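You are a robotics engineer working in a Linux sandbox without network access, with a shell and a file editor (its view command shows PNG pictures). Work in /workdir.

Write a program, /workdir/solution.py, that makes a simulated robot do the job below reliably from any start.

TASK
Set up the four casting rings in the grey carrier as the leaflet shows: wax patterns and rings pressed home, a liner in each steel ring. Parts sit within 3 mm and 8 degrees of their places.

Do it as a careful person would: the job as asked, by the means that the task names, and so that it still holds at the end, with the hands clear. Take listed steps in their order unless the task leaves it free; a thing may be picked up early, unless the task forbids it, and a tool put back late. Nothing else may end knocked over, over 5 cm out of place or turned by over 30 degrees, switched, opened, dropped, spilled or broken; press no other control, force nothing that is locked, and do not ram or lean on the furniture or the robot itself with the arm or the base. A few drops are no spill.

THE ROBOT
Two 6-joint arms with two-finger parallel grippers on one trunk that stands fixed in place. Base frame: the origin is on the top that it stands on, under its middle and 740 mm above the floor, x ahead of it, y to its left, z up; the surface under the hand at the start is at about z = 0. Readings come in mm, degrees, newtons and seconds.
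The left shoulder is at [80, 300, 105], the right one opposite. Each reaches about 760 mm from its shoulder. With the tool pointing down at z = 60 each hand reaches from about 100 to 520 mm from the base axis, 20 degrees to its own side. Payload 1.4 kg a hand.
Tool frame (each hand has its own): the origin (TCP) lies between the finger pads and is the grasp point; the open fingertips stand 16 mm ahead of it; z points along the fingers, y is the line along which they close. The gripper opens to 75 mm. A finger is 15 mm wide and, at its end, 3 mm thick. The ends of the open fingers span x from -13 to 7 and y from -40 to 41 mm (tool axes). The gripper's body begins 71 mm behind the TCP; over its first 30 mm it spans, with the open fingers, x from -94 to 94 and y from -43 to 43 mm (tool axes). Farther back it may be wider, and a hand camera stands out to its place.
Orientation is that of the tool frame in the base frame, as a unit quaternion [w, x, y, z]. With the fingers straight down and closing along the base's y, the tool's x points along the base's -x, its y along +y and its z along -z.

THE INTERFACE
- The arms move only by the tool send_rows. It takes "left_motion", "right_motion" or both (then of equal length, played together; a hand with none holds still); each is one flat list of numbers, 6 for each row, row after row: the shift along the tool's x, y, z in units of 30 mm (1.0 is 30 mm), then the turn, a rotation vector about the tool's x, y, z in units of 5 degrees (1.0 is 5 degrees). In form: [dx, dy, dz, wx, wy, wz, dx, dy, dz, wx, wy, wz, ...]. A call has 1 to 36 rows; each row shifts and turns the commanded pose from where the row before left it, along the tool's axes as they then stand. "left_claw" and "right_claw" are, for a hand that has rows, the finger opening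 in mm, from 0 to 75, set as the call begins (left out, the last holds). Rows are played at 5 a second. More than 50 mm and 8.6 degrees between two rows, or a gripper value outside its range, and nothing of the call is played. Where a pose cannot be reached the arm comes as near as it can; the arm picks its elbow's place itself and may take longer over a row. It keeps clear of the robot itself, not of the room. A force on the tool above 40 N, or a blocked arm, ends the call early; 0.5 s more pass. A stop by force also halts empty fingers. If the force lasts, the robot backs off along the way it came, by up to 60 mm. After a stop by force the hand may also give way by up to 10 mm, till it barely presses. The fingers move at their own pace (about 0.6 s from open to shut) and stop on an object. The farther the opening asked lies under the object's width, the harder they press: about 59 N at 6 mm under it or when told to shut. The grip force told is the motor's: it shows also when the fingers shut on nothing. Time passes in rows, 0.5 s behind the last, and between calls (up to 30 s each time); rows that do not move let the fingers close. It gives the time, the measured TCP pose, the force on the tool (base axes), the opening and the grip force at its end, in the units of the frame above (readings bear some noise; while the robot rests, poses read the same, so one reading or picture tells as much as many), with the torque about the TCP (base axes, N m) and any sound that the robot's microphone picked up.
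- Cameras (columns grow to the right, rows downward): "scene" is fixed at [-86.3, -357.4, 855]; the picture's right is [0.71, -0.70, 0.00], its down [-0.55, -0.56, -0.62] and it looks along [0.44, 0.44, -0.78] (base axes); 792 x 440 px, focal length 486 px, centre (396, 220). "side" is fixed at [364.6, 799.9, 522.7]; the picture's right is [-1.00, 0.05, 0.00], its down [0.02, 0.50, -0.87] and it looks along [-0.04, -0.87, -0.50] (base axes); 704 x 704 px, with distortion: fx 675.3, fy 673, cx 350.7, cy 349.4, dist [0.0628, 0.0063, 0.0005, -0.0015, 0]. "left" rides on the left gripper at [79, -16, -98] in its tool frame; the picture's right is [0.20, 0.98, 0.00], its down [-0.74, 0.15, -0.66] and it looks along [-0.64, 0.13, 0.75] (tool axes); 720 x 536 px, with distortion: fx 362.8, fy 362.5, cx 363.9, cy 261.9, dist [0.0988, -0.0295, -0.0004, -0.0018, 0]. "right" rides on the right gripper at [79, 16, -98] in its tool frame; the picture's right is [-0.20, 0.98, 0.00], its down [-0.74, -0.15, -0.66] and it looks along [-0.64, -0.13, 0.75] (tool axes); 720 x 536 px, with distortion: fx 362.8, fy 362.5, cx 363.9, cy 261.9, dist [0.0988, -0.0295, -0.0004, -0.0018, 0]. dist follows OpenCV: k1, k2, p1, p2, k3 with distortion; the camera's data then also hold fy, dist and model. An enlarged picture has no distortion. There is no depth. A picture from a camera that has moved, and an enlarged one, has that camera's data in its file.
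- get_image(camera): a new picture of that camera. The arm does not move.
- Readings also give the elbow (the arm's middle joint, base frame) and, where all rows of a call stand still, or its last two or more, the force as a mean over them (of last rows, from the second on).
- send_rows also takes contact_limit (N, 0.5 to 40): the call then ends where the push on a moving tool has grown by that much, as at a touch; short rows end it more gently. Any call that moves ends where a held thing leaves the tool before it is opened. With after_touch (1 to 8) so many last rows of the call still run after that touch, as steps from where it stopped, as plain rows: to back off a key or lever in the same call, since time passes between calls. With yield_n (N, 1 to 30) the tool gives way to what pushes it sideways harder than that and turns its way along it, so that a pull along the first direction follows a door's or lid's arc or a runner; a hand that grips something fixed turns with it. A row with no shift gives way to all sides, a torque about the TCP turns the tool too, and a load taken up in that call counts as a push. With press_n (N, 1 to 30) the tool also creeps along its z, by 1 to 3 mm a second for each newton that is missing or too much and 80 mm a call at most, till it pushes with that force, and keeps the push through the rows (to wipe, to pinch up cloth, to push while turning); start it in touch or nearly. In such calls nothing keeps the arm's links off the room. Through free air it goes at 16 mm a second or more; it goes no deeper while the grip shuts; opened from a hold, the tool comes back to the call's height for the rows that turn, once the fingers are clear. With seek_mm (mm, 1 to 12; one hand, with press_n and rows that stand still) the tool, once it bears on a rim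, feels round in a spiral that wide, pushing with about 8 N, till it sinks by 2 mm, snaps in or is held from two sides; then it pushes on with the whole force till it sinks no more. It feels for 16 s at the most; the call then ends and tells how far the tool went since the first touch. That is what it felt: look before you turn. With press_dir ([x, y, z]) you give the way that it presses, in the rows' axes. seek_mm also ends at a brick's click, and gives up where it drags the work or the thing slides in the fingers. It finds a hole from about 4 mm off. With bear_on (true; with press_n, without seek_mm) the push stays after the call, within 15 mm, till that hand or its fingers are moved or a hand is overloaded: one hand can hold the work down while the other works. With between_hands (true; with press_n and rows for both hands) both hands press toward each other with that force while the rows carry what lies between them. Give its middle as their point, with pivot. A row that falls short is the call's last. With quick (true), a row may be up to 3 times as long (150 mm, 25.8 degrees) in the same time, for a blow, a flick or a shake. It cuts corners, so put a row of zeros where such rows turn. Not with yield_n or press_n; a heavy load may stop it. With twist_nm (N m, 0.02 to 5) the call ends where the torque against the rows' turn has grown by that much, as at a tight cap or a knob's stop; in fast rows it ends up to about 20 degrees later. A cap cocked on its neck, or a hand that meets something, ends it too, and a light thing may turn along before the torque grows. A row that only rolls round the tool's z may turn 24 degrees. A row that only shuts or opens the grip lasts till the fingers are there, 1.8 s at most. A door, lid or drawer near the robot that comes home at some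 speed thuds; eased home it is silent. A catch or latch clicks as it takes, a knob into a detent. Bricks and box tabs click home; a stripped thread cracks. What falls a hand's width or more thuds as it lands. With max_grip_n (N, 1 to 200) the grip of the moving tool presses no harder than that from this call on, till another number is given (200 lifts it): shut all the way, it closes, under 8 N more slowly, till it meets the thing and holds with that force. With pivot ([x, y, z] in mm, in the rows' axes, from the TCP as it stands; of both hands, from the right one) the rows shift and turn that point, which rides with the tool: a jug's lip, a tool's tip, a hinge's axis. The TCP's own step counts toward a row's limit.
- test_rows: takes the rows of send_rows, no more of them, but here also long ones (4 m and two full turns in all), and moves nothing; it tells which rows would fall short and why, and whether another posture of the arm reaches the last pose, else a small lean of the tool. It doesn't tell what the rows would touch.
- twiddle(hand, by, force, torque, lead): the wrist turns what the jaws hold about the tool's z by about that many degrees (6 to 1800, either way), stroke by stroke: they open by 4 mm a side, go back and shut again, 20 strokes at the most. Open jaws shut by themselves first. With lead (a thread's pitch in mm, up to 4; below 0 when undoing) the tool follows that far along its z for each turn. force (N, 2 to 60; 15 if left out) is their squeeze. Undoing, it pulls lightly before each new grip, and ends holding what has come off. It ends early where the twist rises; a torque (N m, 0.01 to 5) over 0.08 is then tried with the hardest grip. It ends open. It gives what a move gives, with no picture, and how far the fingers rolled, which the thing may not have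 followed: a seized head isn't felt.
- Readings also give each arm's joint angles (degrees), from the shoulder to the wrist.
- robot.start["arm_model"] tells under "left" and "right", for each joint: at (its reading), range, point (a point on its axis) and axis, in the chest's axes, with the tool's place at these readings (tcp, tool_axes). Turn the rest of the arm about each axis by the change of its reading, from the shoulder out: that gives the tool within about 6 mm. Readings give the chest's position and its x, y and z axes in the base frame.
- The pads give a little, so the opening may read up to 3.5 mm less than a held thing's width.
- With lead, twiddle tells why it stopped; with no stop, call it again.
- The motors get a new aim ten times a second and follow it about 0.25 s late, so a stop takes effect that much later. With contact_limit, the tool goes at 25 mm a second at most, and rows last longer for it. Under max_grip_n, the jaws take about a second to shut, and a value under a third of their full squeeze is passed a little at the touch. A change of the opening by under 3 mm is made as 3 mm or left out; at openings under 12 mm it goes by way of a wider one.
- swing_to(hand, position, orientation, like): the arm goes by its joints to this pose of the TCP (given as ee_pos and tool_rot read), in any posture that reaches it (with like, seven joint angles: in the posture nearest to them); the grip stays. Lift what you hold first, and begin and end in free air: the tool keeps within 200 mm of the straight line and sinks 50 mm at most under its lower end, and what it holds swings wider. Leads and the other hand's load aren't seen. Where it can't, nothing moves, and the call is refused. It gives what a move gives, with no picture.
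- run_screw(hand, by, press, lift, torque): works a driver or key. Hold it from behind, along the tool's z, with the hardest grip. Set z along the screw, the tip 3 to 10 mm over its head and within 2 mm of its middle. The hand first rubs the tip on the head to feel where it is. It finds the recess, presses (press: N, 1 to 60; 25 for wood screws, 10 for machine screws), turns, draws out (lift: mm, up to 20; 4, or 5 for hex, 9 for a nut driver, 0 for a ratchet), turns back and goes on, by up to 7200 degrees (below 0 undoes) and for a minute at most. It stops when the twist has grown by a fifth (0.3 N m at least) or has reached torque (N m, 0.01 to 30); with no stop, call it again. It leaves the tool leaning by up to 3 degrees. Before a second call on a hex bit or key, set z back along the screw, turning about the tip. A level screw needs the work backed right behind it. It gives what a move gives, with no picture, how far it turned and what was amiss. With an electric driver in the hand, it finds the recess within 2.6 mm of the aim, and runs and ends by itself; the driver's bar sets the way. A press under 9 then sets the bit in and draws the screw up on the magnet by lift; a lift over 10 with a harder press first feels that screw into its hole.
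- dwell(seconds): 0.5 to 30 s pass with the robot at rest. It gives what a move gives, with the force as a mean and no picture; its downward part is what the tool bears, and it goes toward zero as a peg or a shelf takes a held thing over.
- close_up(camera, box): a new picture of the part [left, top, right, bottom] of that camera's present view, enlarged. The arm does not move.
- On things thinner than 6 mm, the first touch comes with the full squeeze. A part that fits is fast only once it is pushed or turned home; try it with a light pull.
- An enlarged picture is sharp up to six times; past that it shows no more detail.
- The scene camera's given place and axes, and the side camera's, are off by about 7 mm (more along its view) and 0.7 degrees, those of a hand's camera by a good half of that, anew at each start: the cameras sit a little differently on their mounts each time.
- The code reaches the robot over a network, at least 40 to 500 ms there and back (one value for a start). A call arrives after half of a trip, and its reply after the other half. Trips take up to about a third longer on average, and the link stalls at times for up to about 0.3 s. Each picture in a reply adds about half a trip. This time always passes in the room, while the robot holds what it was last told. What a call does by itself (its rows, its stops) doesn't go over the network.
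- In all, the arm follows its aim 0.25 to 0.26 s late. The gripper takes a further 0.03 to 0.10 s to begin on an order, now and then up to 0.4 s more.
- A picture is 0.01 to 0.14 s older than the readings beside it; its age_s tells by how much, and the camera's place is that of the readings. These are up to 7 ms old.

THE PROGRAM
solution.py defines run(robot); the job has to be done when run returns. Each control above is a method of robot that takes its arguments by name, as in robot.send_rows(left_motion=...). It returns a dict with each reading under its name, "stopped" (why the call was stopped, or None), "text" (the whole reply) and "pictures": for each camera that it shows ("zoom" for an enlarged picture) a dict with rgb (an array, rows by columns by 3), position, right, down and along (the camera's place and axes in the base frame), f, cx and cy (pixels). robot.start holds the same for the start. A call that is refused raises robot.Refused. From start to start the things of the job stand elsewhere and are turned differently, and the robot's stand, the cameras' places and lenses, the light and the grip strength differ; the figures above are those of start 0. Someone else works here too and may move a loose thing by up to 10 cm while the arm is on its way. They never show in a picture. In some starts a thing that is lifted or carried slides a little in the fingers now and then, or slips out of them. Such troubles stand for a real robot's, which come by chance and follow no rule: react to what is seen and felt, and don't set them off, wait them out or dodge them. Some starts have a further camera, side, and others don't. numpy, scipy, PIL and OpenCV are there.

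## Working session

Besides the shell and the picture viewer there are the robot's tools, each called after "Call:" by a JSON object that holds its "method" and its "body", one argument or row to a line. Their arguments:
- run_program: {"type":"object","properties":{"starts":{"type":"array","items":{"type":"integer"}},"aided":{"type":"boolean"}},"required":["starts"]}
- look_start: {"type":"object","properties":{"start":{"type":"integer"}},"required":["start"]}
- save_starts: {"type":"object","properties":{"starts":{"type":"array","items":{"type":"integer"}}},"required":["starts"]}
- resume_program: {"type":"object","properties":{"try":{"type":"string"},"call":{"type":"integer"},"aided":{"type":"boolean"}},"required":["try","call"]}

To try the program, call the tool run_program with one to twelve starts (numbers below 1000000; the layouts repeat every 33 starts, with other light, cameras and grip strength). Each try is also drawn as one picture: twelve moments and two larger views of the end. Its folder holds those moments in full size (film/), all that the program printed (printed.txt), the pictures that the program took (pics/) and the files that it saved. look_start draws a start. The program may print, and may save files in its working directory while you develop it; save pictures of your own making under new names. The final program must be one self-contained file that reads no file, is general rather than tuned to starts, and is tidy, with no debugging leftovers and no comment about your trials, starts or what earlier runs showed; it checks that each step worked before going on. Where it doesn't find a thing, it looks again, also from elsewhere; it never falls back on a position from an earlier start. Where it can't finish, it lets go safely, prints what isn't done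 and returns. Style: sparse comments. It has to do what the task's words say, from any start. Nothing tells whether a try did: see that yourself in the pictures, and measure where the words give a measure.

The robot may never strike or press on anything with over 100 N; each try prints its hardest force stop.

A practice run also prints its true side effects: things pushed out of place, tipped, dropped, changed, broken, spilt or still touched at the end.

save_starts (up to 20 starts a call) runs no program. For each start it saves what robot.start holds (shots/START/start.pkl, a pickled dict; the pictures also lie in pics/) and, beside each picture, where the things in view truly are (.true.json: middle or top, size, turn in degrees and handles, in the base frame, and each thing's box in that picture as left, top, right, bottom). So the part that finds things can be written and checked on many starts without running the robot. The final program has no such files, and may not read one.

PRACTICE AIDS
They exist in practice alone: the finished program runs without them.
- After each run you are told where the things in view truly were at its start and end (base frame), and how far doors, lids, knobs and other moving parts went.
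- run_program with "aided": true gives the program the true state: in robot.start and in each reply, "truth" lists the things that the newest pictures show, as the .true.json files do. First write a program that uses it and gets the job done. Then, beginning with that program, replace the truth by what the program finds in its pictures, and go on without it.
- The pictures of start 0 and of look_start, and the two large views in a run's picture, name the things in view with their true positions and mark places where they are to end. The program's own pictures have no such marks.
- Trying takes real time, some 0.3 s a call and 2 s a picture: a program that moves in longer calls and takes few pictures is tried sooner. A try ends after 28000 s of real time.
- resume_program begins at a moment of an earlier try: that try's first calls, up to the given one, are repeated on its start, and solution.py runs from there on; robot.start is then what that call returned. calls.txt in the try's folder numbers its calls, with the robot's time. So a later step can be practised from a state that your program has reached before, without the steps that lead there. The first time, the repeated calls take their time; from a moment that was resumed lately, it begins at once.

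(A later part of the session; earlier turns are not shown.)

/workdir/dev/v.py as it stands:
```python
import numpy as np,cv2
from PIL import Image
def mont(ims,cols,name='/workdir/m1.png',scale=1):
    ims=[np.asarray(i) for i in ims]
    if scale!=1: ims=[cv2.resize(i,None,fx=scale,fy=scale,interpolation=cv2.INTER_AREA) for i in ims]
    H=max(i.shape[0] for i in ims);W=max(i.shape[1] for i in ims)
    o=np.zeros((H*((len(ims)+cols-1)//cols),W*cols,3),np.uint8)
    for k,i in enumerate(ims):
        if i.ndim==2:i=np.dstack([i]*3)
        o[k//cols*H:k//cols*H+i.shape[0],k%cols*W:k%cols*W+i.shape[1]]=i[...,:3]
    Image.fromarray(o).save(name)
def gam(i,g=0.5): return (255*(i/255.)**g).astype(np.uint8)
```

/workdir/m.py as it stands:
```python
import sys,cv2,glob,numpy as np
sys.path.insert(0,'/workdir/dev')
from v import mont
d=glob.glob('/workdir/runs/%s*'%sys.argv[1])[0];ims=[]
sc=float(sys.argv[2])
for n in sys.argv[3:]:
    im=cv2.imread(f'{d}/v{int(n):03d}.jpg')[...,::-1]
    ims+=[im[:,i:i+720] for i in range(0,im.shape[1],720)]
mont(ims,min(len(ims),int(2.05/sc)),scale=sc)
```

```bash
cd /workdir; head -14 top.txt; grep -E '=====|SETBACK|plan |!!|short|refused|free hands|END|found|lowered|seen at|force|review' runs/028_start0/log.txt | cut -c1-150 | head -120
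```

```text
top - 05:17:27 up  3:35,  0 users,  load average: 0.08, 0.30, 0.35
Tasks: 83 total, 1 running, 82 sleep, 0 d-sleep, 0 stopped, 0 zombie
%Cpu(s):  2.4 us,  2.4 sy,  0.0 ni, 90.5 id,  0.0 wa,  0.0 hi,  0.0 si,  4.8 st 
MiB Mem :   3984.7 total,   3393.0 free,    410.5 used,    411.5 buff/cache     
MiB Swap:      0.0 total,      0.0 free,      0.0 used.   3574.3 avail Mem 

  PID USER      PR  NI    VIRT    RES    SHR S  %CPU  %MEM     TIME+ COMMAND
    1 root      10 -10   65404  13476   9992 S   0.0   0.3   0:47.77 process_a+
    2 root      20   0       0      0      0 S   0.0   0.0   0:00.00 kthreadd
    3 root      20   0       0      0      0 S   0.0   0.0   0:00.00 pool_work+
    4 root       0 -20       0      0      0 I   0.0   0.0   0:00.00 kworker/R+
    5 root       0 -20       0      0      0 I   0.0   0.0   0:00.00 kworker/R+
    6 root       0 -20       0      0      0 I   0.0   0.0   0:00.00 kworker/R+
    7 root       0 -20       0      0      0 I   0.0   0.0   0:00.00 kworker/R+
[404] ===== green wax pattern t=0
[410] plan green wax pattern worth 15.0 left tilt 45 roll 0 True 9 0
[438] plan green wax pattern worth 20.0 right tilt 30 roll 0 False 9 0
[473] lowered -1.3 [-1.9 -0.4 -8.1]
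[475] seen at [ 0.2 -0.9 -8.5] 2.3
[485] #18 review share 0.77 [ 0.1 -0.5  1.8] 0.5
[491]    force [0.6 0.4 7.9] [-1.6  0.5  1.1]
[493] !! send_rows None ['heard: snap']
[493]    force [ 1.  -0.3 14.2] [-1.6  0.3 -0.3]
[498] ===== yellow wax pattern t=139
[508] plan yellow wax pattern worth 15.0 left tilt 15 roll 0 True 9 0
[535] plan yellow wax pattern worth 20.0 left tilt 15 roll 0 False 9 0
[569] lowered 0.13 [-0.2 -0.8 -6.7]
[571] seen at [ 1.1 -0.8 -7.3] 0.9
[579] #39 review share 0.70 [-0.9  0.1  1.3] 1.14
[585]    force [0.4 0.1 6.3] [ 0.7 -0.3  1.2]
[587] !! send_rows None ['heard: snap']
[587]    force [-1.1  1.7 13.4] [ 0.9 -0.7 -0.5]
[592] ===== blue wax pattern t=273
[602] plan blue wax pattern worth 4.9 left tilt 0 roll 0 True 9 0
[627] plan blue wax pattern worth 20.0 left tilt 15 roll 0 False 9 0
[656] lowered -0.49 [-0.5  0.5 -7.3]
[658] seen at [-0.3  0.5 -7.4] 1.36
[666] #57 review share 0.63 [0.4 0.  1.2] 0.61
[673]    force [0.9 0.1 7.4] [ 1.  -0.1  0.5]
[675]    force [ 0.4 -1.1 14.2] [ 3.5 -2.4 -2.2]
[677]    force [-0.7  0.9 22.3] [ 3.9 -2.1 -1.8]
[679]    force [ 1.5 -2.  28.1] [ 2.  -0.5 -7.2]
[682] SETBACK blue wax pattern it did not go home
[684] ===== blue wax pattern t=416
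[690] #60 review share 0.56 [-0.3  0.2 -0.2] 5.91
[701]    force [2.  0.8 8.5] [ 2.6 -0.3  0.8]
[703] !! send_rows None ['heard: snap']
[703]    force [ 0.4  1.  17.8] [ 0.7 -0.4  0.9]
[708] ===== small steel ring t=455
[714] plan small steel ring worth 20.0 right tilt 38 roll 0 False 9 0
[766] lowered -1.15 [-0.7 -1.2 -6.2]
[768] seen at [ 0.2 -0.2 -5.9] 0.52
[780] #87 review share 0.74 [-0.7  0.5  1.7] 1.62
[786]    force [ 1.  -1.8  9.4] [-0.2 -1.2  2.1]
[788] !! send_rows None ['heard: snap']
[788]    force [ 0.6 -1.4 17.9] [ 0.  -1.2  0.7]
[792] #89 review share 0.76 [-1.1  0.8  0.9] 1.66
[794] ===== green silicone ring t=590
[802] plan green silicone ring worth 15.8 right tilt 34 roll 0 False 9 0
[839] lowered 0.58 [-1.4 -0.2 -4.4]
[841] seen at [ 0.  -0.7 -4. ] 0.8
[853] #109 review share 0.54 [0.6 0.3 0.1] 4.4
[861]    force [-1.2 -1.8  2.2] [-0.1 -4.9 -7.6]
[863]    force [-0.2  1.1  5. ] [  5.3  -5.5 -17.7]
[865]    force [ 0.8  0.2 13.2] [  5.3  -5.9 -18.2]
[867]    force [-0.1  0.8 20.6] [  6.3  -5.9 -19.6]
[871] #111 review share 0.67 [ 0.3  1.4 -1.4] 6.04
[871] SETBACK green silicone ring it did not go home
[873] ===== yellow silicone ring t=738
[879] plan yellow silicone ring worth 17.0 right tilt 15 roll 0 False 9 0
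[907] lowered 0.31 [-0.2 -0.6 -4.7]
[909] seen at [-0.1 -0.6 -4.8] 0.48
[919] #128 review share 0.75 [-0.4 -0.5  1.5] 1.08
[928]    force [ 0.6 -0.9  8.2] [0.7 0.4 1.7]
[930]    force [-0.9  0.7 14.3] [-0.1 -0.1  0.9]
[932] !! send_rows None ['heard: snap']
[932]    force [-0.5  1.3 23.1] [ 0.1  0.3 -0.7]
[936] #130 review share 0.80 [-0.5 -0.5  0.2] 1.08
[938] ===== large steel ring t=851
[948] plan large steel ring worth 17.0 right tilt 15 roll 0 False 9 0
[977] lowered -2.2 [-0.8 -0.8 -7.2]
[979] seen at [-0.4 -0.6 -7.5] 0.76
[989] #147 review share 0.71 [-0.4 -0.7  1.7] 0.73
[994]    force [-0.2 -0.7  7.4] [-0.8 -0.2  2.1]
[996]    force [-0.2 -1.4 14. ] [-1.2  0.3  1.5]
[998] !! send_rows None ['heard: snap']
[998]    force [-1.8 -0.8 22.6] [-0.5 -0.5 -0.5]
[1002] #149 review share 0.72 [-0.5 -0.4  0.6] 0.76
[1004] ===== green silicone ring t=962
[1010] #152 review share 0.49 [-1.2  0.6 -2.5] 7.11
[1027]    force [-4.2 -3.5  7. ] [-11.1  -2.9   1.4]
[1029]    force [-5.2 -2.5 13.6] [-14.6  -2.6  -1.9]
[1031]    force [-3.2  1.6 21.9] [-15.7  -2.3  -1.5]
[1033]    force [-1.6  2.9 26.7] [-17.8  -3.3  -7.1]
[1034] !! send_rows stopped in row 6 (right hand): the held thing left the tool; the commanded pose is now the measured one []
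[1034] short ["right joints allow a turn about the tool's z of: [30.0, -210.0]", 'stopped in row 6 (right hand): the held thing left the tool; the com
[1036] SETBACK green silicone ring stopped in row 6 (right hand): the held thing left the tool; the commanded pose is now the measured one
[1038] ===== green silicone ring t=1040
[1044] #156 review share 0.42 [-1.2 -0.4  1.1] 6.35
[1044] #157 review share 0.52 [3.  3.7 8.1] 22.98
[1044] SETBACK green silicone ring it does not stand in its place
[1046] ===== green silicone ring t=1056
[1054] plan green silicone ring worth 18.2 left tilt 0 roll 0 False 9 0
[1104] lowered 0.29 [-0.2  1.1 -4.7]
[1106] seen at [-0.4  0.1 -5.3] 0.94
[1118] #177 review share 0.75 [-0.5  0.6  1.7] 1.05
[1123]    force [-0.9  0.6  8.3] [ 1.1 -0.4  2.4]
[1125]    force [-0.5  0.2 15.3] [ 1.  -0.4  1.5]
[1127] !! send_rows None ['heard: snap']
[1127]    force [-0.7  0.3 23.3] [ 0.5 -0.7 -0.9]
[1131] #179 review share 0.74 [-0.7  0.7  0.5] 1.24
[1133] ===== small ring liner t=1202
[1139] plan small ring liner worth 17.0 right tilt 15 roll 0 False 9 0
[1205] lowered -1.17 [-0.9 -0.7 -6.2]
[1207] seen at [-0.5 -0.6 -6.1] 0.93
[1211] seen at [ -0.8   1.2 -36.5] 0.85
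[1219] #208 review share 0.84 [-0.3  0.7 -0.5] 0.05
[1221] ===== large ring liner t=1319
[1229] plan large ring liner worth 17.0 right tilt 15 roll 0 False 9 0
[1261] lowered -0.01 [ 1.8  2.  -5. ]
[1263] seen at [-0.9 -1.2 -2.8] 9.12
[1267] seen at [-1.4 -1.1 -6.6] 16.1
[1312] lowered -0.08 [-0.8 -0.5 -5.1]
[1314] seen at [ 0.1 -1.  -0.2] 2.14
[1321] lowered -1.03 [-1.1 -0.3 -6. ]
[1323] seen at [-1.6 -1.6 -1.9] 7.2
[1351] lowered 1.04 [ 0.5  0.4 -4. ]
[1353] seen at [-3.  -2.8 -5.9] 18.69
[1372] lowered 0.48 [-0.6  0.1 -4.5]
[1374] seen at [-0.4  1.2 -4.4] 2.3
[1378] seen at [-1.3 -0.2 -9.6] 0.88
[1380] SETBACK large ring liner it does not go in
[1396] ===== large ring liner t=1585
[1402] SETBACK large ring liner it is not where it was
```

```bash
cd /workdir; grep -E '=====|SETBACK|END' runs/028_start0/log.txt | tail -22 | cut -c1-100;  awk '/===== green silicone/{f=1} f' runs/028_start0/log.txt | sed -n 20,42p | cut -c1-150; awk '/===== large ring liner/{f=1} f' runs/028_start0/log.txt | grep -v anchor| head -50 | cut -c1-150;  python3 m.py 028_start0 0.5 57 60 107 109 111 152 156
```

```text
[938] ===== large steel ring t=851
[1004] ===== green silicone ring t=962
[1036] SETBACK green silicone ring stopped in row 6 (right hand): the held thing left the tool; the 
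[1038] ===== green silicone ring t=1040
[1044] SETBACK green silicone ring it does not stand in its place
[1046] ===== green silicone ring t=1056
[1133] ===== small ring liner t=1202
[1221] ===== large ring liner t=1319
[1380] SETBACK large ring liner it does not go in
[1396] ===== large ring liner t=1585
[1402] SETBACK large ring liner it is not where it was
[1404] ===== large ring liner t=1598
[1480] SETBACK large ring liner stopped in row 5 (right hand): the held thing left the tool; the com
[1482] ===== large ring liner t=1707
[1725] SETBACK large ring liner it does not go in
[1741] ===== large ring liner t=2097
[1915] SETBACK large ring liner it does not go in
[1929] ===== large ring liner t=2374
[2082] SETBACK large ring liner it does not go in
[2096] ===== large ring liner t=2627
[2322] SETBACK large ring liner it does not go in
[2373] END t=3002
[833] off hover [ 0.6  0.8 -2.  -0.5 -0.5 -0. ]
[835] #102 anchor share 0.94 [-0.2  0.5 -1.1]
[836] #103 anchor share 0.84 [-0.8 -4.3  0.5]
[836] #104 held share 0.62 [-0.1 -0.   0.2  0.6 -0.1 -0.5]
[836] off hover [-0.2  0.3 -1.4 -0.1  0.  -0. ]
[839] lowered 0.58 [-1.4 -0.2 -4.4]
[840] #105 anchor share 0.93 [-1.1  0.6 -1. ]
[841] #106 anchor share 0.82 [-1.4 -2.9  2.5]
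[841] #107 held share 0.68 [ 0.2  0.2 -0.5 -0.1 -0.4 -0.2]
[841] seen at [ 0.  -0.7 -4. ] 0.8
[853] #108 anchor share 0.81 [-0.4 -1.2  0.1]
[853] #109 review share 0.54 [0.6 0.3 0.1] 4.4
[860] touch -0.31 [0.6 0.2 0.2]
[861]    force [-1.2 -1.8  2.2] [-0.1 -4.9 -7.6]
[863]    force [-0.2  1.1  5. ] [  5.3  -5.5 -17.7]
[865]    force [ 0.8  0.2 13.2] [  5.3  -5.9 -18.2]
[867]    force [-0.1  0.8 20.6] [  6.3  -5.9 -19.6]
[871] #110 anchor share 0.89 [-1.3 -0.9 -0.7]
[871] #111 review share 0.67 [ 0.3  1.4 -1.4] 6.04
[871] SETBACK green silicone ring it did not go home
[873] ===== yellow silicone ring t=738
[879] #112 inspect share 0.97 [ 218.3 -226.5   27.5] 0.28
[879] plan yellow silicone ring worth 17.0 right tilt 15 roll 0 False 9 0
[1221] ===== large ring liner t=1319
[1229] #209 inspect share 0.95 [ 421.5 -180.4   24.8] 0.18
[1229] plan large ring liner worth 17.0 right tilt 15 roll 0 False 9 0
[1232] #210 pregrasp share 0.96
[1235] grasp miss True [ 1.1  0.   1.6 -0.1 -0.   0. ] -1.8
[1237] width 44.7 45.4
[1240] #211 held share 0.86 [-0.8 -0.   0.5  0.1 -0.1  0.1]
[1240] fitting 15.0 tilt 15
[1244] witness [-84.7 208.5  82.6] 0.28
[1246] #214 held share 0.48 [ 0.5  0.2 -1.1 -0.1 -0.7 -0.9]
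[1250] #217 held share 0.68 [-0.5 -0.2  1.2 -0.1  0.9  0.1]
[1250] off hover [-0.9  0.7  0.  -0.2  0.9 -0. ]
[1258] #220 held share 0.65 [ 0.1  0.  -0.2 -0.1 -0.   0. ]
[1258] off hover [-0.4  0.2 -1.7  0.1  0.8 -0. ]
[1261] lowered -0.01 [ 1.8  2.  -5. ]
[1263] #223 held share 0.74 [-3.1 -0.1 -0.1  0.5  8.4  1.6]
[1263] seen at [-0.9 -1.2 -2.8] 9.12
[1267] #226 held share 0.64 [-9.9 -0.1 -8.6 -0.4 18.4 -0.3]
[1267] seen at [-1.4 -1.1 -6.6] 16.1
[1271] #229 held share 0.46 [ 1.4  0.5 -2.1  0.2 -3.1 -0.2]
[1271] off hover [-3.8 -0.2 -9.6 -0.6 14.  -0. ]
[1283] #232 held share 0.70 [-0.5 -0.4  1.  -0.2 -2.   0.2]
[1283] off hover [ 3.  -0.9  8.8  0.8 -2.4 -0. ]
[1292] #235 held share 0.71 [-0.5  1.  -0.1 -0.4 -0.   0.3]
[1292] off hover [-0.1  1.4 -1.6  0.3  0.3 -0. ]
[1302] #238 held share 0.63 [ 0.5 -0.7 -0.8 -0.5 -0.4  0.4]
[1302] off hover [-1.3  0.6 -2.2  0.6 -0.  -0. ]
[1310] #241 held share 0.66 [-0.4  0.5  0.6  0.2  0.2 -0.4]
[1310] off hover [ 0.2 -0.5 -1.3 -1.   0.1 -0. ]
[1312] lowered -0.08 [-0.8 -0.5 -5.1]
[1314] #244 held share 0.67 [-3.  -0.2 -2.9  0.3  0.6 -0.3]
[1314] seen at [ 0.1 -1.  -0.2] 2.14
[1318] #247 held share 0.65 [ 0.3 -0.4 -1.  -0.6 -0.8  0.5]
[1318] off hover [-0.4  0.2  0.2 -0.9  1.3 -0. ]
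[1321] lowered -1.03 [-1.1 -0.3 -6. ]
[1323] #250 held share 0.70 [-3.6  0.6 -1.8  1.   4.1 -0.8]
[1323] seen at [-1.6 -1.6 -1.9] 7.2
[1327] #253 held share 0.56 [-0.7 -0.7  0.8 -0.2 -0.2  0.2]
[1327] off hover [-0.8 -0.6 -1.7 -2.5  7.3 -0. ]
[1338] #256 held share 0.70 [-1.2 -0.   1.1  0.   1.9 -0. ]
[1338] off hover [ 0.8  0.3  1.5 -0.8  1.5 -0. ]
[1348] #259 held share 0.63 [ 0.1 -0.4 -0.2 -0.3 -0.4  0.4]
[1348] off hover [-0.4 -0.3  0.8 -0.3  1.3 -0. ]
[1351] lowered 1.04 [ 0.5  0.4 -4. ]
[1353] #262 held share 0.51 [-4.2  0.4  9.2 -0.2 16.7  0. ]
[1353] seen at [-3.  -2.8 -5.9] 18.69
[1357] #265 held share 0.76 [-1.3  0.   1.   0.5 -0.3 -0.2]
[1357] off hover [-0.5  0.1  1.6 -1.7 18.5 -0. ]
[1364] #268 held share 0.65 [-0.5 -0.1  0.2 -0.4  1.2  0.1]
[1364] off hover [ 0.1 -0.9 -2.3  0.5  1.3 -0. ]
```

View /workdir/m1.png

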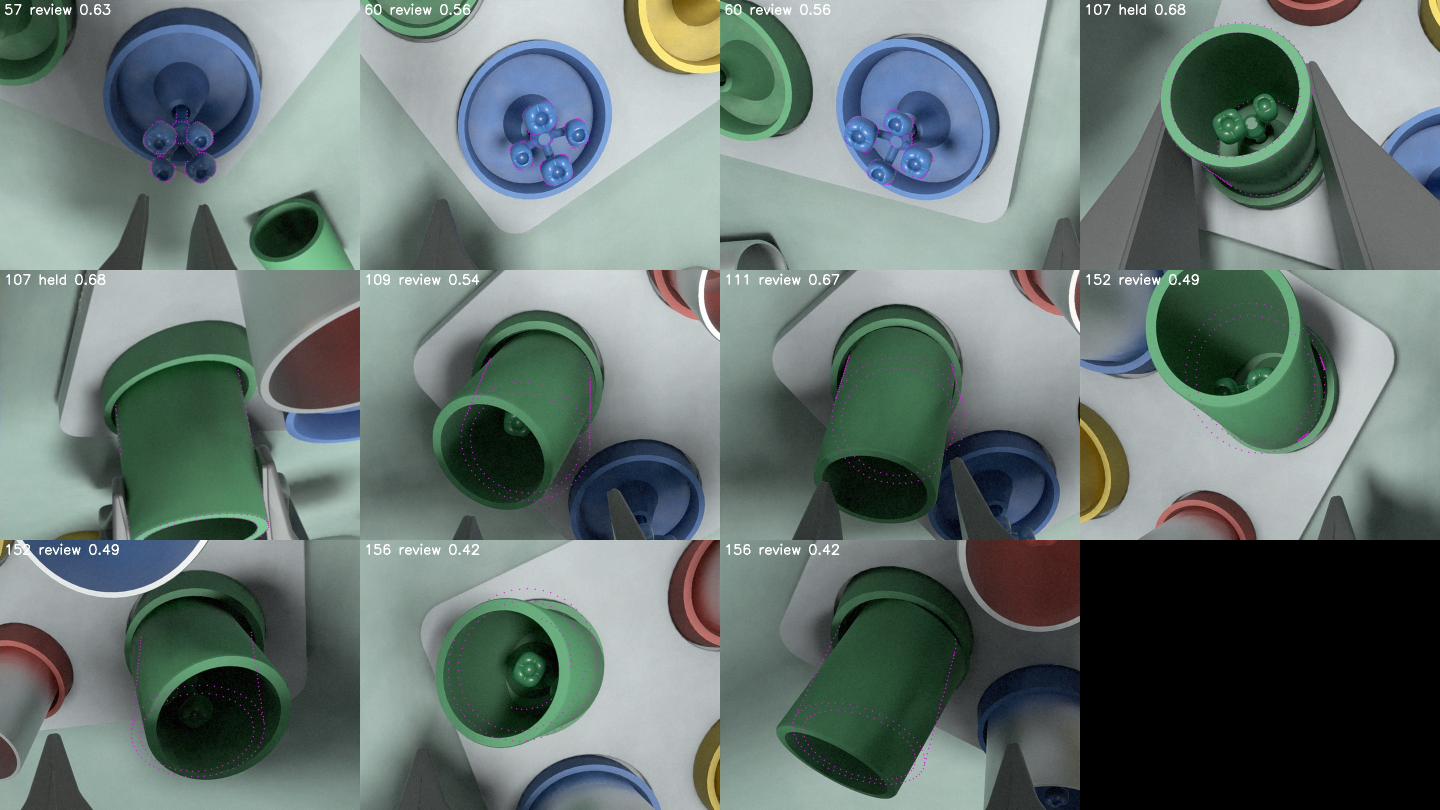

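```bash
cd /workdir; python3 m.py 028_start0 0.68 218 219 220 223 241 244
```

```text
(no output)
```

View /workdir/m1.png

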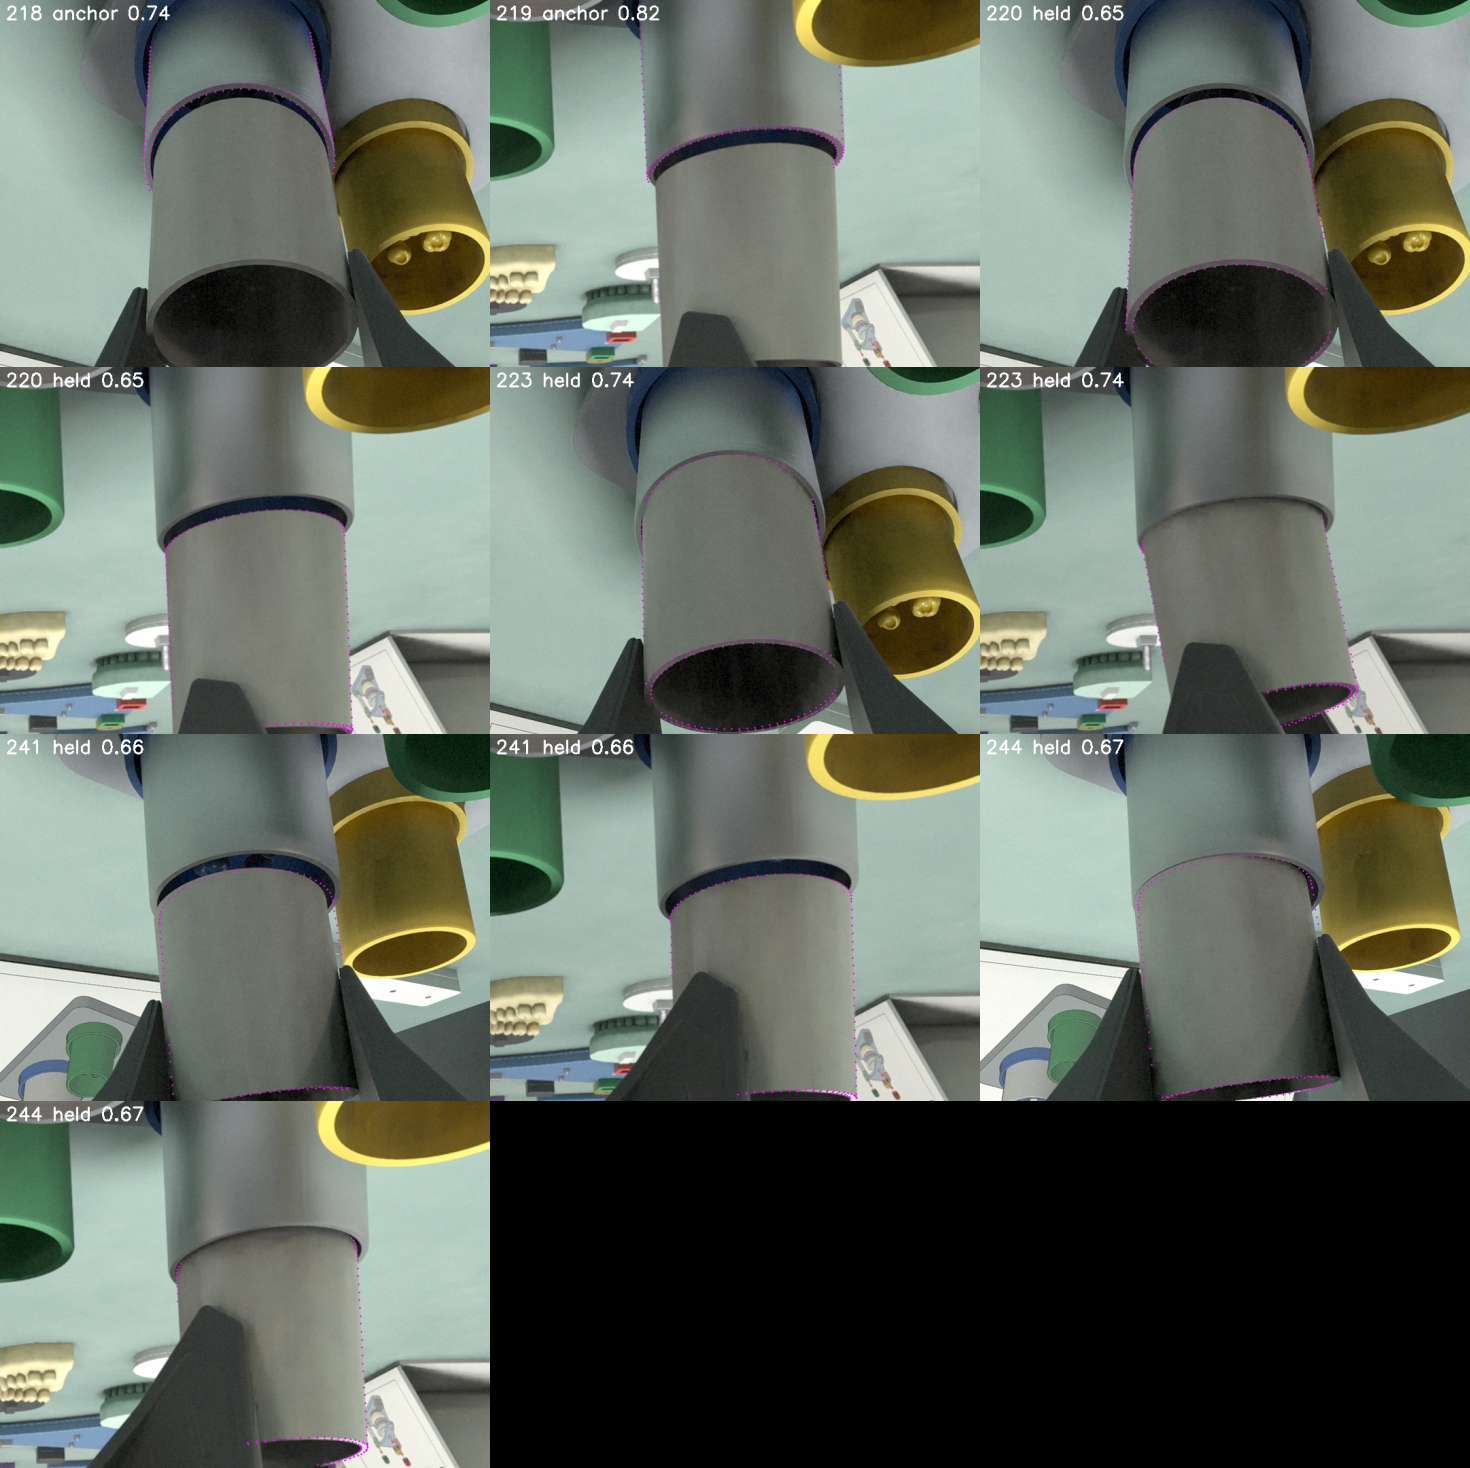

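```bash
cd /workdir; awk '/===== large ring liner/{f=1} f' runs/028_start0/log.txt | grep -B3 -A5 lowered | grep -E 'lowered|seen at|off hover' | cut -c1-70 | paste - - - | tail -24 | sed -E 's/\[[0-9]+\] //g; s/ +/ /g'; grep -E 'plan large ring liner|grasp miss|width|SETBACK|set down' runs/028_start0/log.txt | tail -26 | cut -c1-100 | paste - -
```

```text
off hover [ 0.2 -0.5 -1.3 -1. 0.1 -0. ]	lowered -0.08 [-0.8 -0.5 -5.1]	seen at [ 0.1 -1. -0.2] 2.14
off hover [-0.4 0.2 0.2 -0.9 1.3 -0. ]	lowered -1.03 [-1.1 -0.3 -6. ]	seen at [-1.6 -1.6 -1.9] 7.2
off hover [-0.4 -0.3 0.8 -0.3 1.3 -0. ]	lowered 1.04 [ 0.5 0.4 -4. ]	seen at [-3. -2.8 -5.9] 18.69
off hover [ 0.1 -0.4 0.5 -0.2 1. -0. ]	lowered 0.48 [-0.6 0.1 -4.5]	seen at [-0.4 1.2 -4.4] 2.3
off hover [ 0.2 0.3 -1.1 -0.6 -0.8 -0. ]	lowered 4.86 [ 0.7 5.1 -0.1]	seen at [ 1.6 1.6 -0.5] 0.67
off hover [ 0.1 0.4 0.3 -0.1 0.6 -0. ]	lowered -0.61 [-1.2 -0.5 -5.6]	seen at [-1. -0.6 -5.9] 0.83
off hover [ 0.1 0.6 -1.2 1.1 0.2 -0. ]	lowered 0.48 [-1.3 -0.8 -4.5]	seen at [-1. -0.5 -4.5] 1.98
off hover [ 0.9 -0.4 0.1 -0.1 -0. -0. ]	lowered 0.61 [-1. -1. -4.4]	seen at [-0.8 -1.7 -6.5] 10.52
off hover [-0.7 -0.2 -0.5 -0.2 0.1 -0. ]	lowered -6.85 [ -0.8 0.1 -11.8]	seen at [ -0.7 -1.3 -11.8] 2.32
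off hover [ 5.3 -1. 1.6 -0.1 -1.1 -0. ]	lowered 5.3 [-1.3 4.7 0.3]	seen at [ 0.5 -1.2 1.5] 2.5
off hover [ 0. 0.2 -0.8 -0.1 -0.8 -0. ]	lowered 3.79 [-2.5 2.1 -1.2]	seen at [-1. 0. -2.4] 4.04
off hover [ 0.2 0.2 -1.2 -0.7 -0.3 -0. ]	lowered -0.34 [-0.5 -0.3 -5.3]	seen at [-0.6 -0.4 -5.2] 0.87
off hover [ 0.3 -0.2 0.3 -0.8 0.4 -0. ]	lowered 4.79 [-0.2 6.3 -0.2]	seen at [-0.6 4.5 -0.6] 2.54
off hover [ 0.4 -0.4 -1. 0. -0. -0. ]	lowered -2.31 [-1.7 -0.5 -7.3]	seen at [-1.4 0.1 -8.8] 0.91
off hover [-3.5 3.5 -0.5 0.9 2. 0. ]	lowered -0.39 [-1.3 0.2 -5.4]	seen at [-1.9 2.4 6.7] 2.2
off hover [ 0.2 0.3 0.2 -0.1 -0. -0. ]	lowered -0.39 [-1.3 -0.3 -5.4]	seen at [-3.6 6.7 3.8] 1.38
off hover [ 0.2 0.2 -0.8 -0.1 -0.7 -0. ]	lowered -0.81 [-0.7 -0.7 -5.8]	seen at [-2.8 5.9 -3.2] 1.32
off hover [ 0.3 -0.1 -0.4 -0.8 -1.3 -0. ]	lowered 0.42 [-1.2 0.2 -4.6]	seen at [-1.3 1.5 -7.9] 1.92
off hover [ 5.1 -3.4 2.9 0.3 0.6 -0. ]	lowered 2.56 [-0.9 3.3 -2.4]	seen at [ 0.9 -2.7 -0.9] 2.64
off hover [ 5.3 -0.2 -3.6 -0.4 -0.9 -0. ]	lowered -0.5 [ 1.2 0.8 -5.5]	seen at [ 1.6 1. -5.5] 0.22
off hover [ 0.7 -0.4 1. -0.8 -0.5 -0. ]	lowered 0.02 [-2.6 1.6 -5. ]	seen at [-1.1 -1.4 -8.7] 11.63
off hover [-0.7 0. 1.5 0.1 0.9 -0. ]	lowered -2.72 [-1. 0.2 -7.7]	seen at [-0.9 -0. -7.7] 2.23
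off hover [-0.4 -0.1 2. 0. 0.5 -0. ]	lowered 0.32 [-0.8 -0.1 -4.7]	seen at [-0.9 -0.3 -5.7] 1.14
off hover [-0. -0.2 0.2 -0.9 -0.9 -0. ]	lowered -1.63 [-2.5 0.2 -6.6]	seen at [-1.3 -0.5 -6.9] 1.58
[1387] set down 0.08	[1402] SETBACK large ring liner it is not where it was
[1467] plan large ring liner worth 20.0 right tilt 30 roll 0 False 9 0	[1474] grasp miss True [-0.1  0.2  0.  -0.   0.1  2.8] -0.01
[1476] width 44.8 45.4	[1480] SETBACK large ring liner stopped in row 5 (right hand): the held thing left the tool; the com
[1547] plan large ring liner worth 20.0 right tilt 30 roll 0 False 9 0	[1554] grasp miss True [-0.8 -0.5  1.   0.2 -0.   0.1] -0.47
[1556] width 42.8 45.4	[1725] SETBACK large ring liner it does not go in
[1734] set down 0.85	[1747] plan large ring liner worth 20.0 right tilt 30 roll 0 False 9 0
[1754] grasp miss True [0.2 0.2 1.1 0.4 0.2 1.8] -1.06	[1756] width 41.9 45.4
[1915] SETBACK large ring liner it does not go in	[1922] set down 0.47
[1935] plan large ring liner worth 20.0 right tilt 30 roll 0 False 9 0	[1942] grasp miss True [ 0.   1.1  0.3 -1.7  0.5 -1.6] -0.33
[1944] width 44.4 45.4	[2082] SETBACK large ring liner it does not go in
[2089] set down -0.75	[2102] plan large ring liner worth 20.0 right tilt 30 roll 0 False 9 0
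[2109] grasp miss True [-0.1  0.4  1.4  0.3  0.  -1.3] -1.13	[2111] width 42.8 45.4
[2322] SETBACK large ring liner it does not go in	[2331] set down 1.44
```

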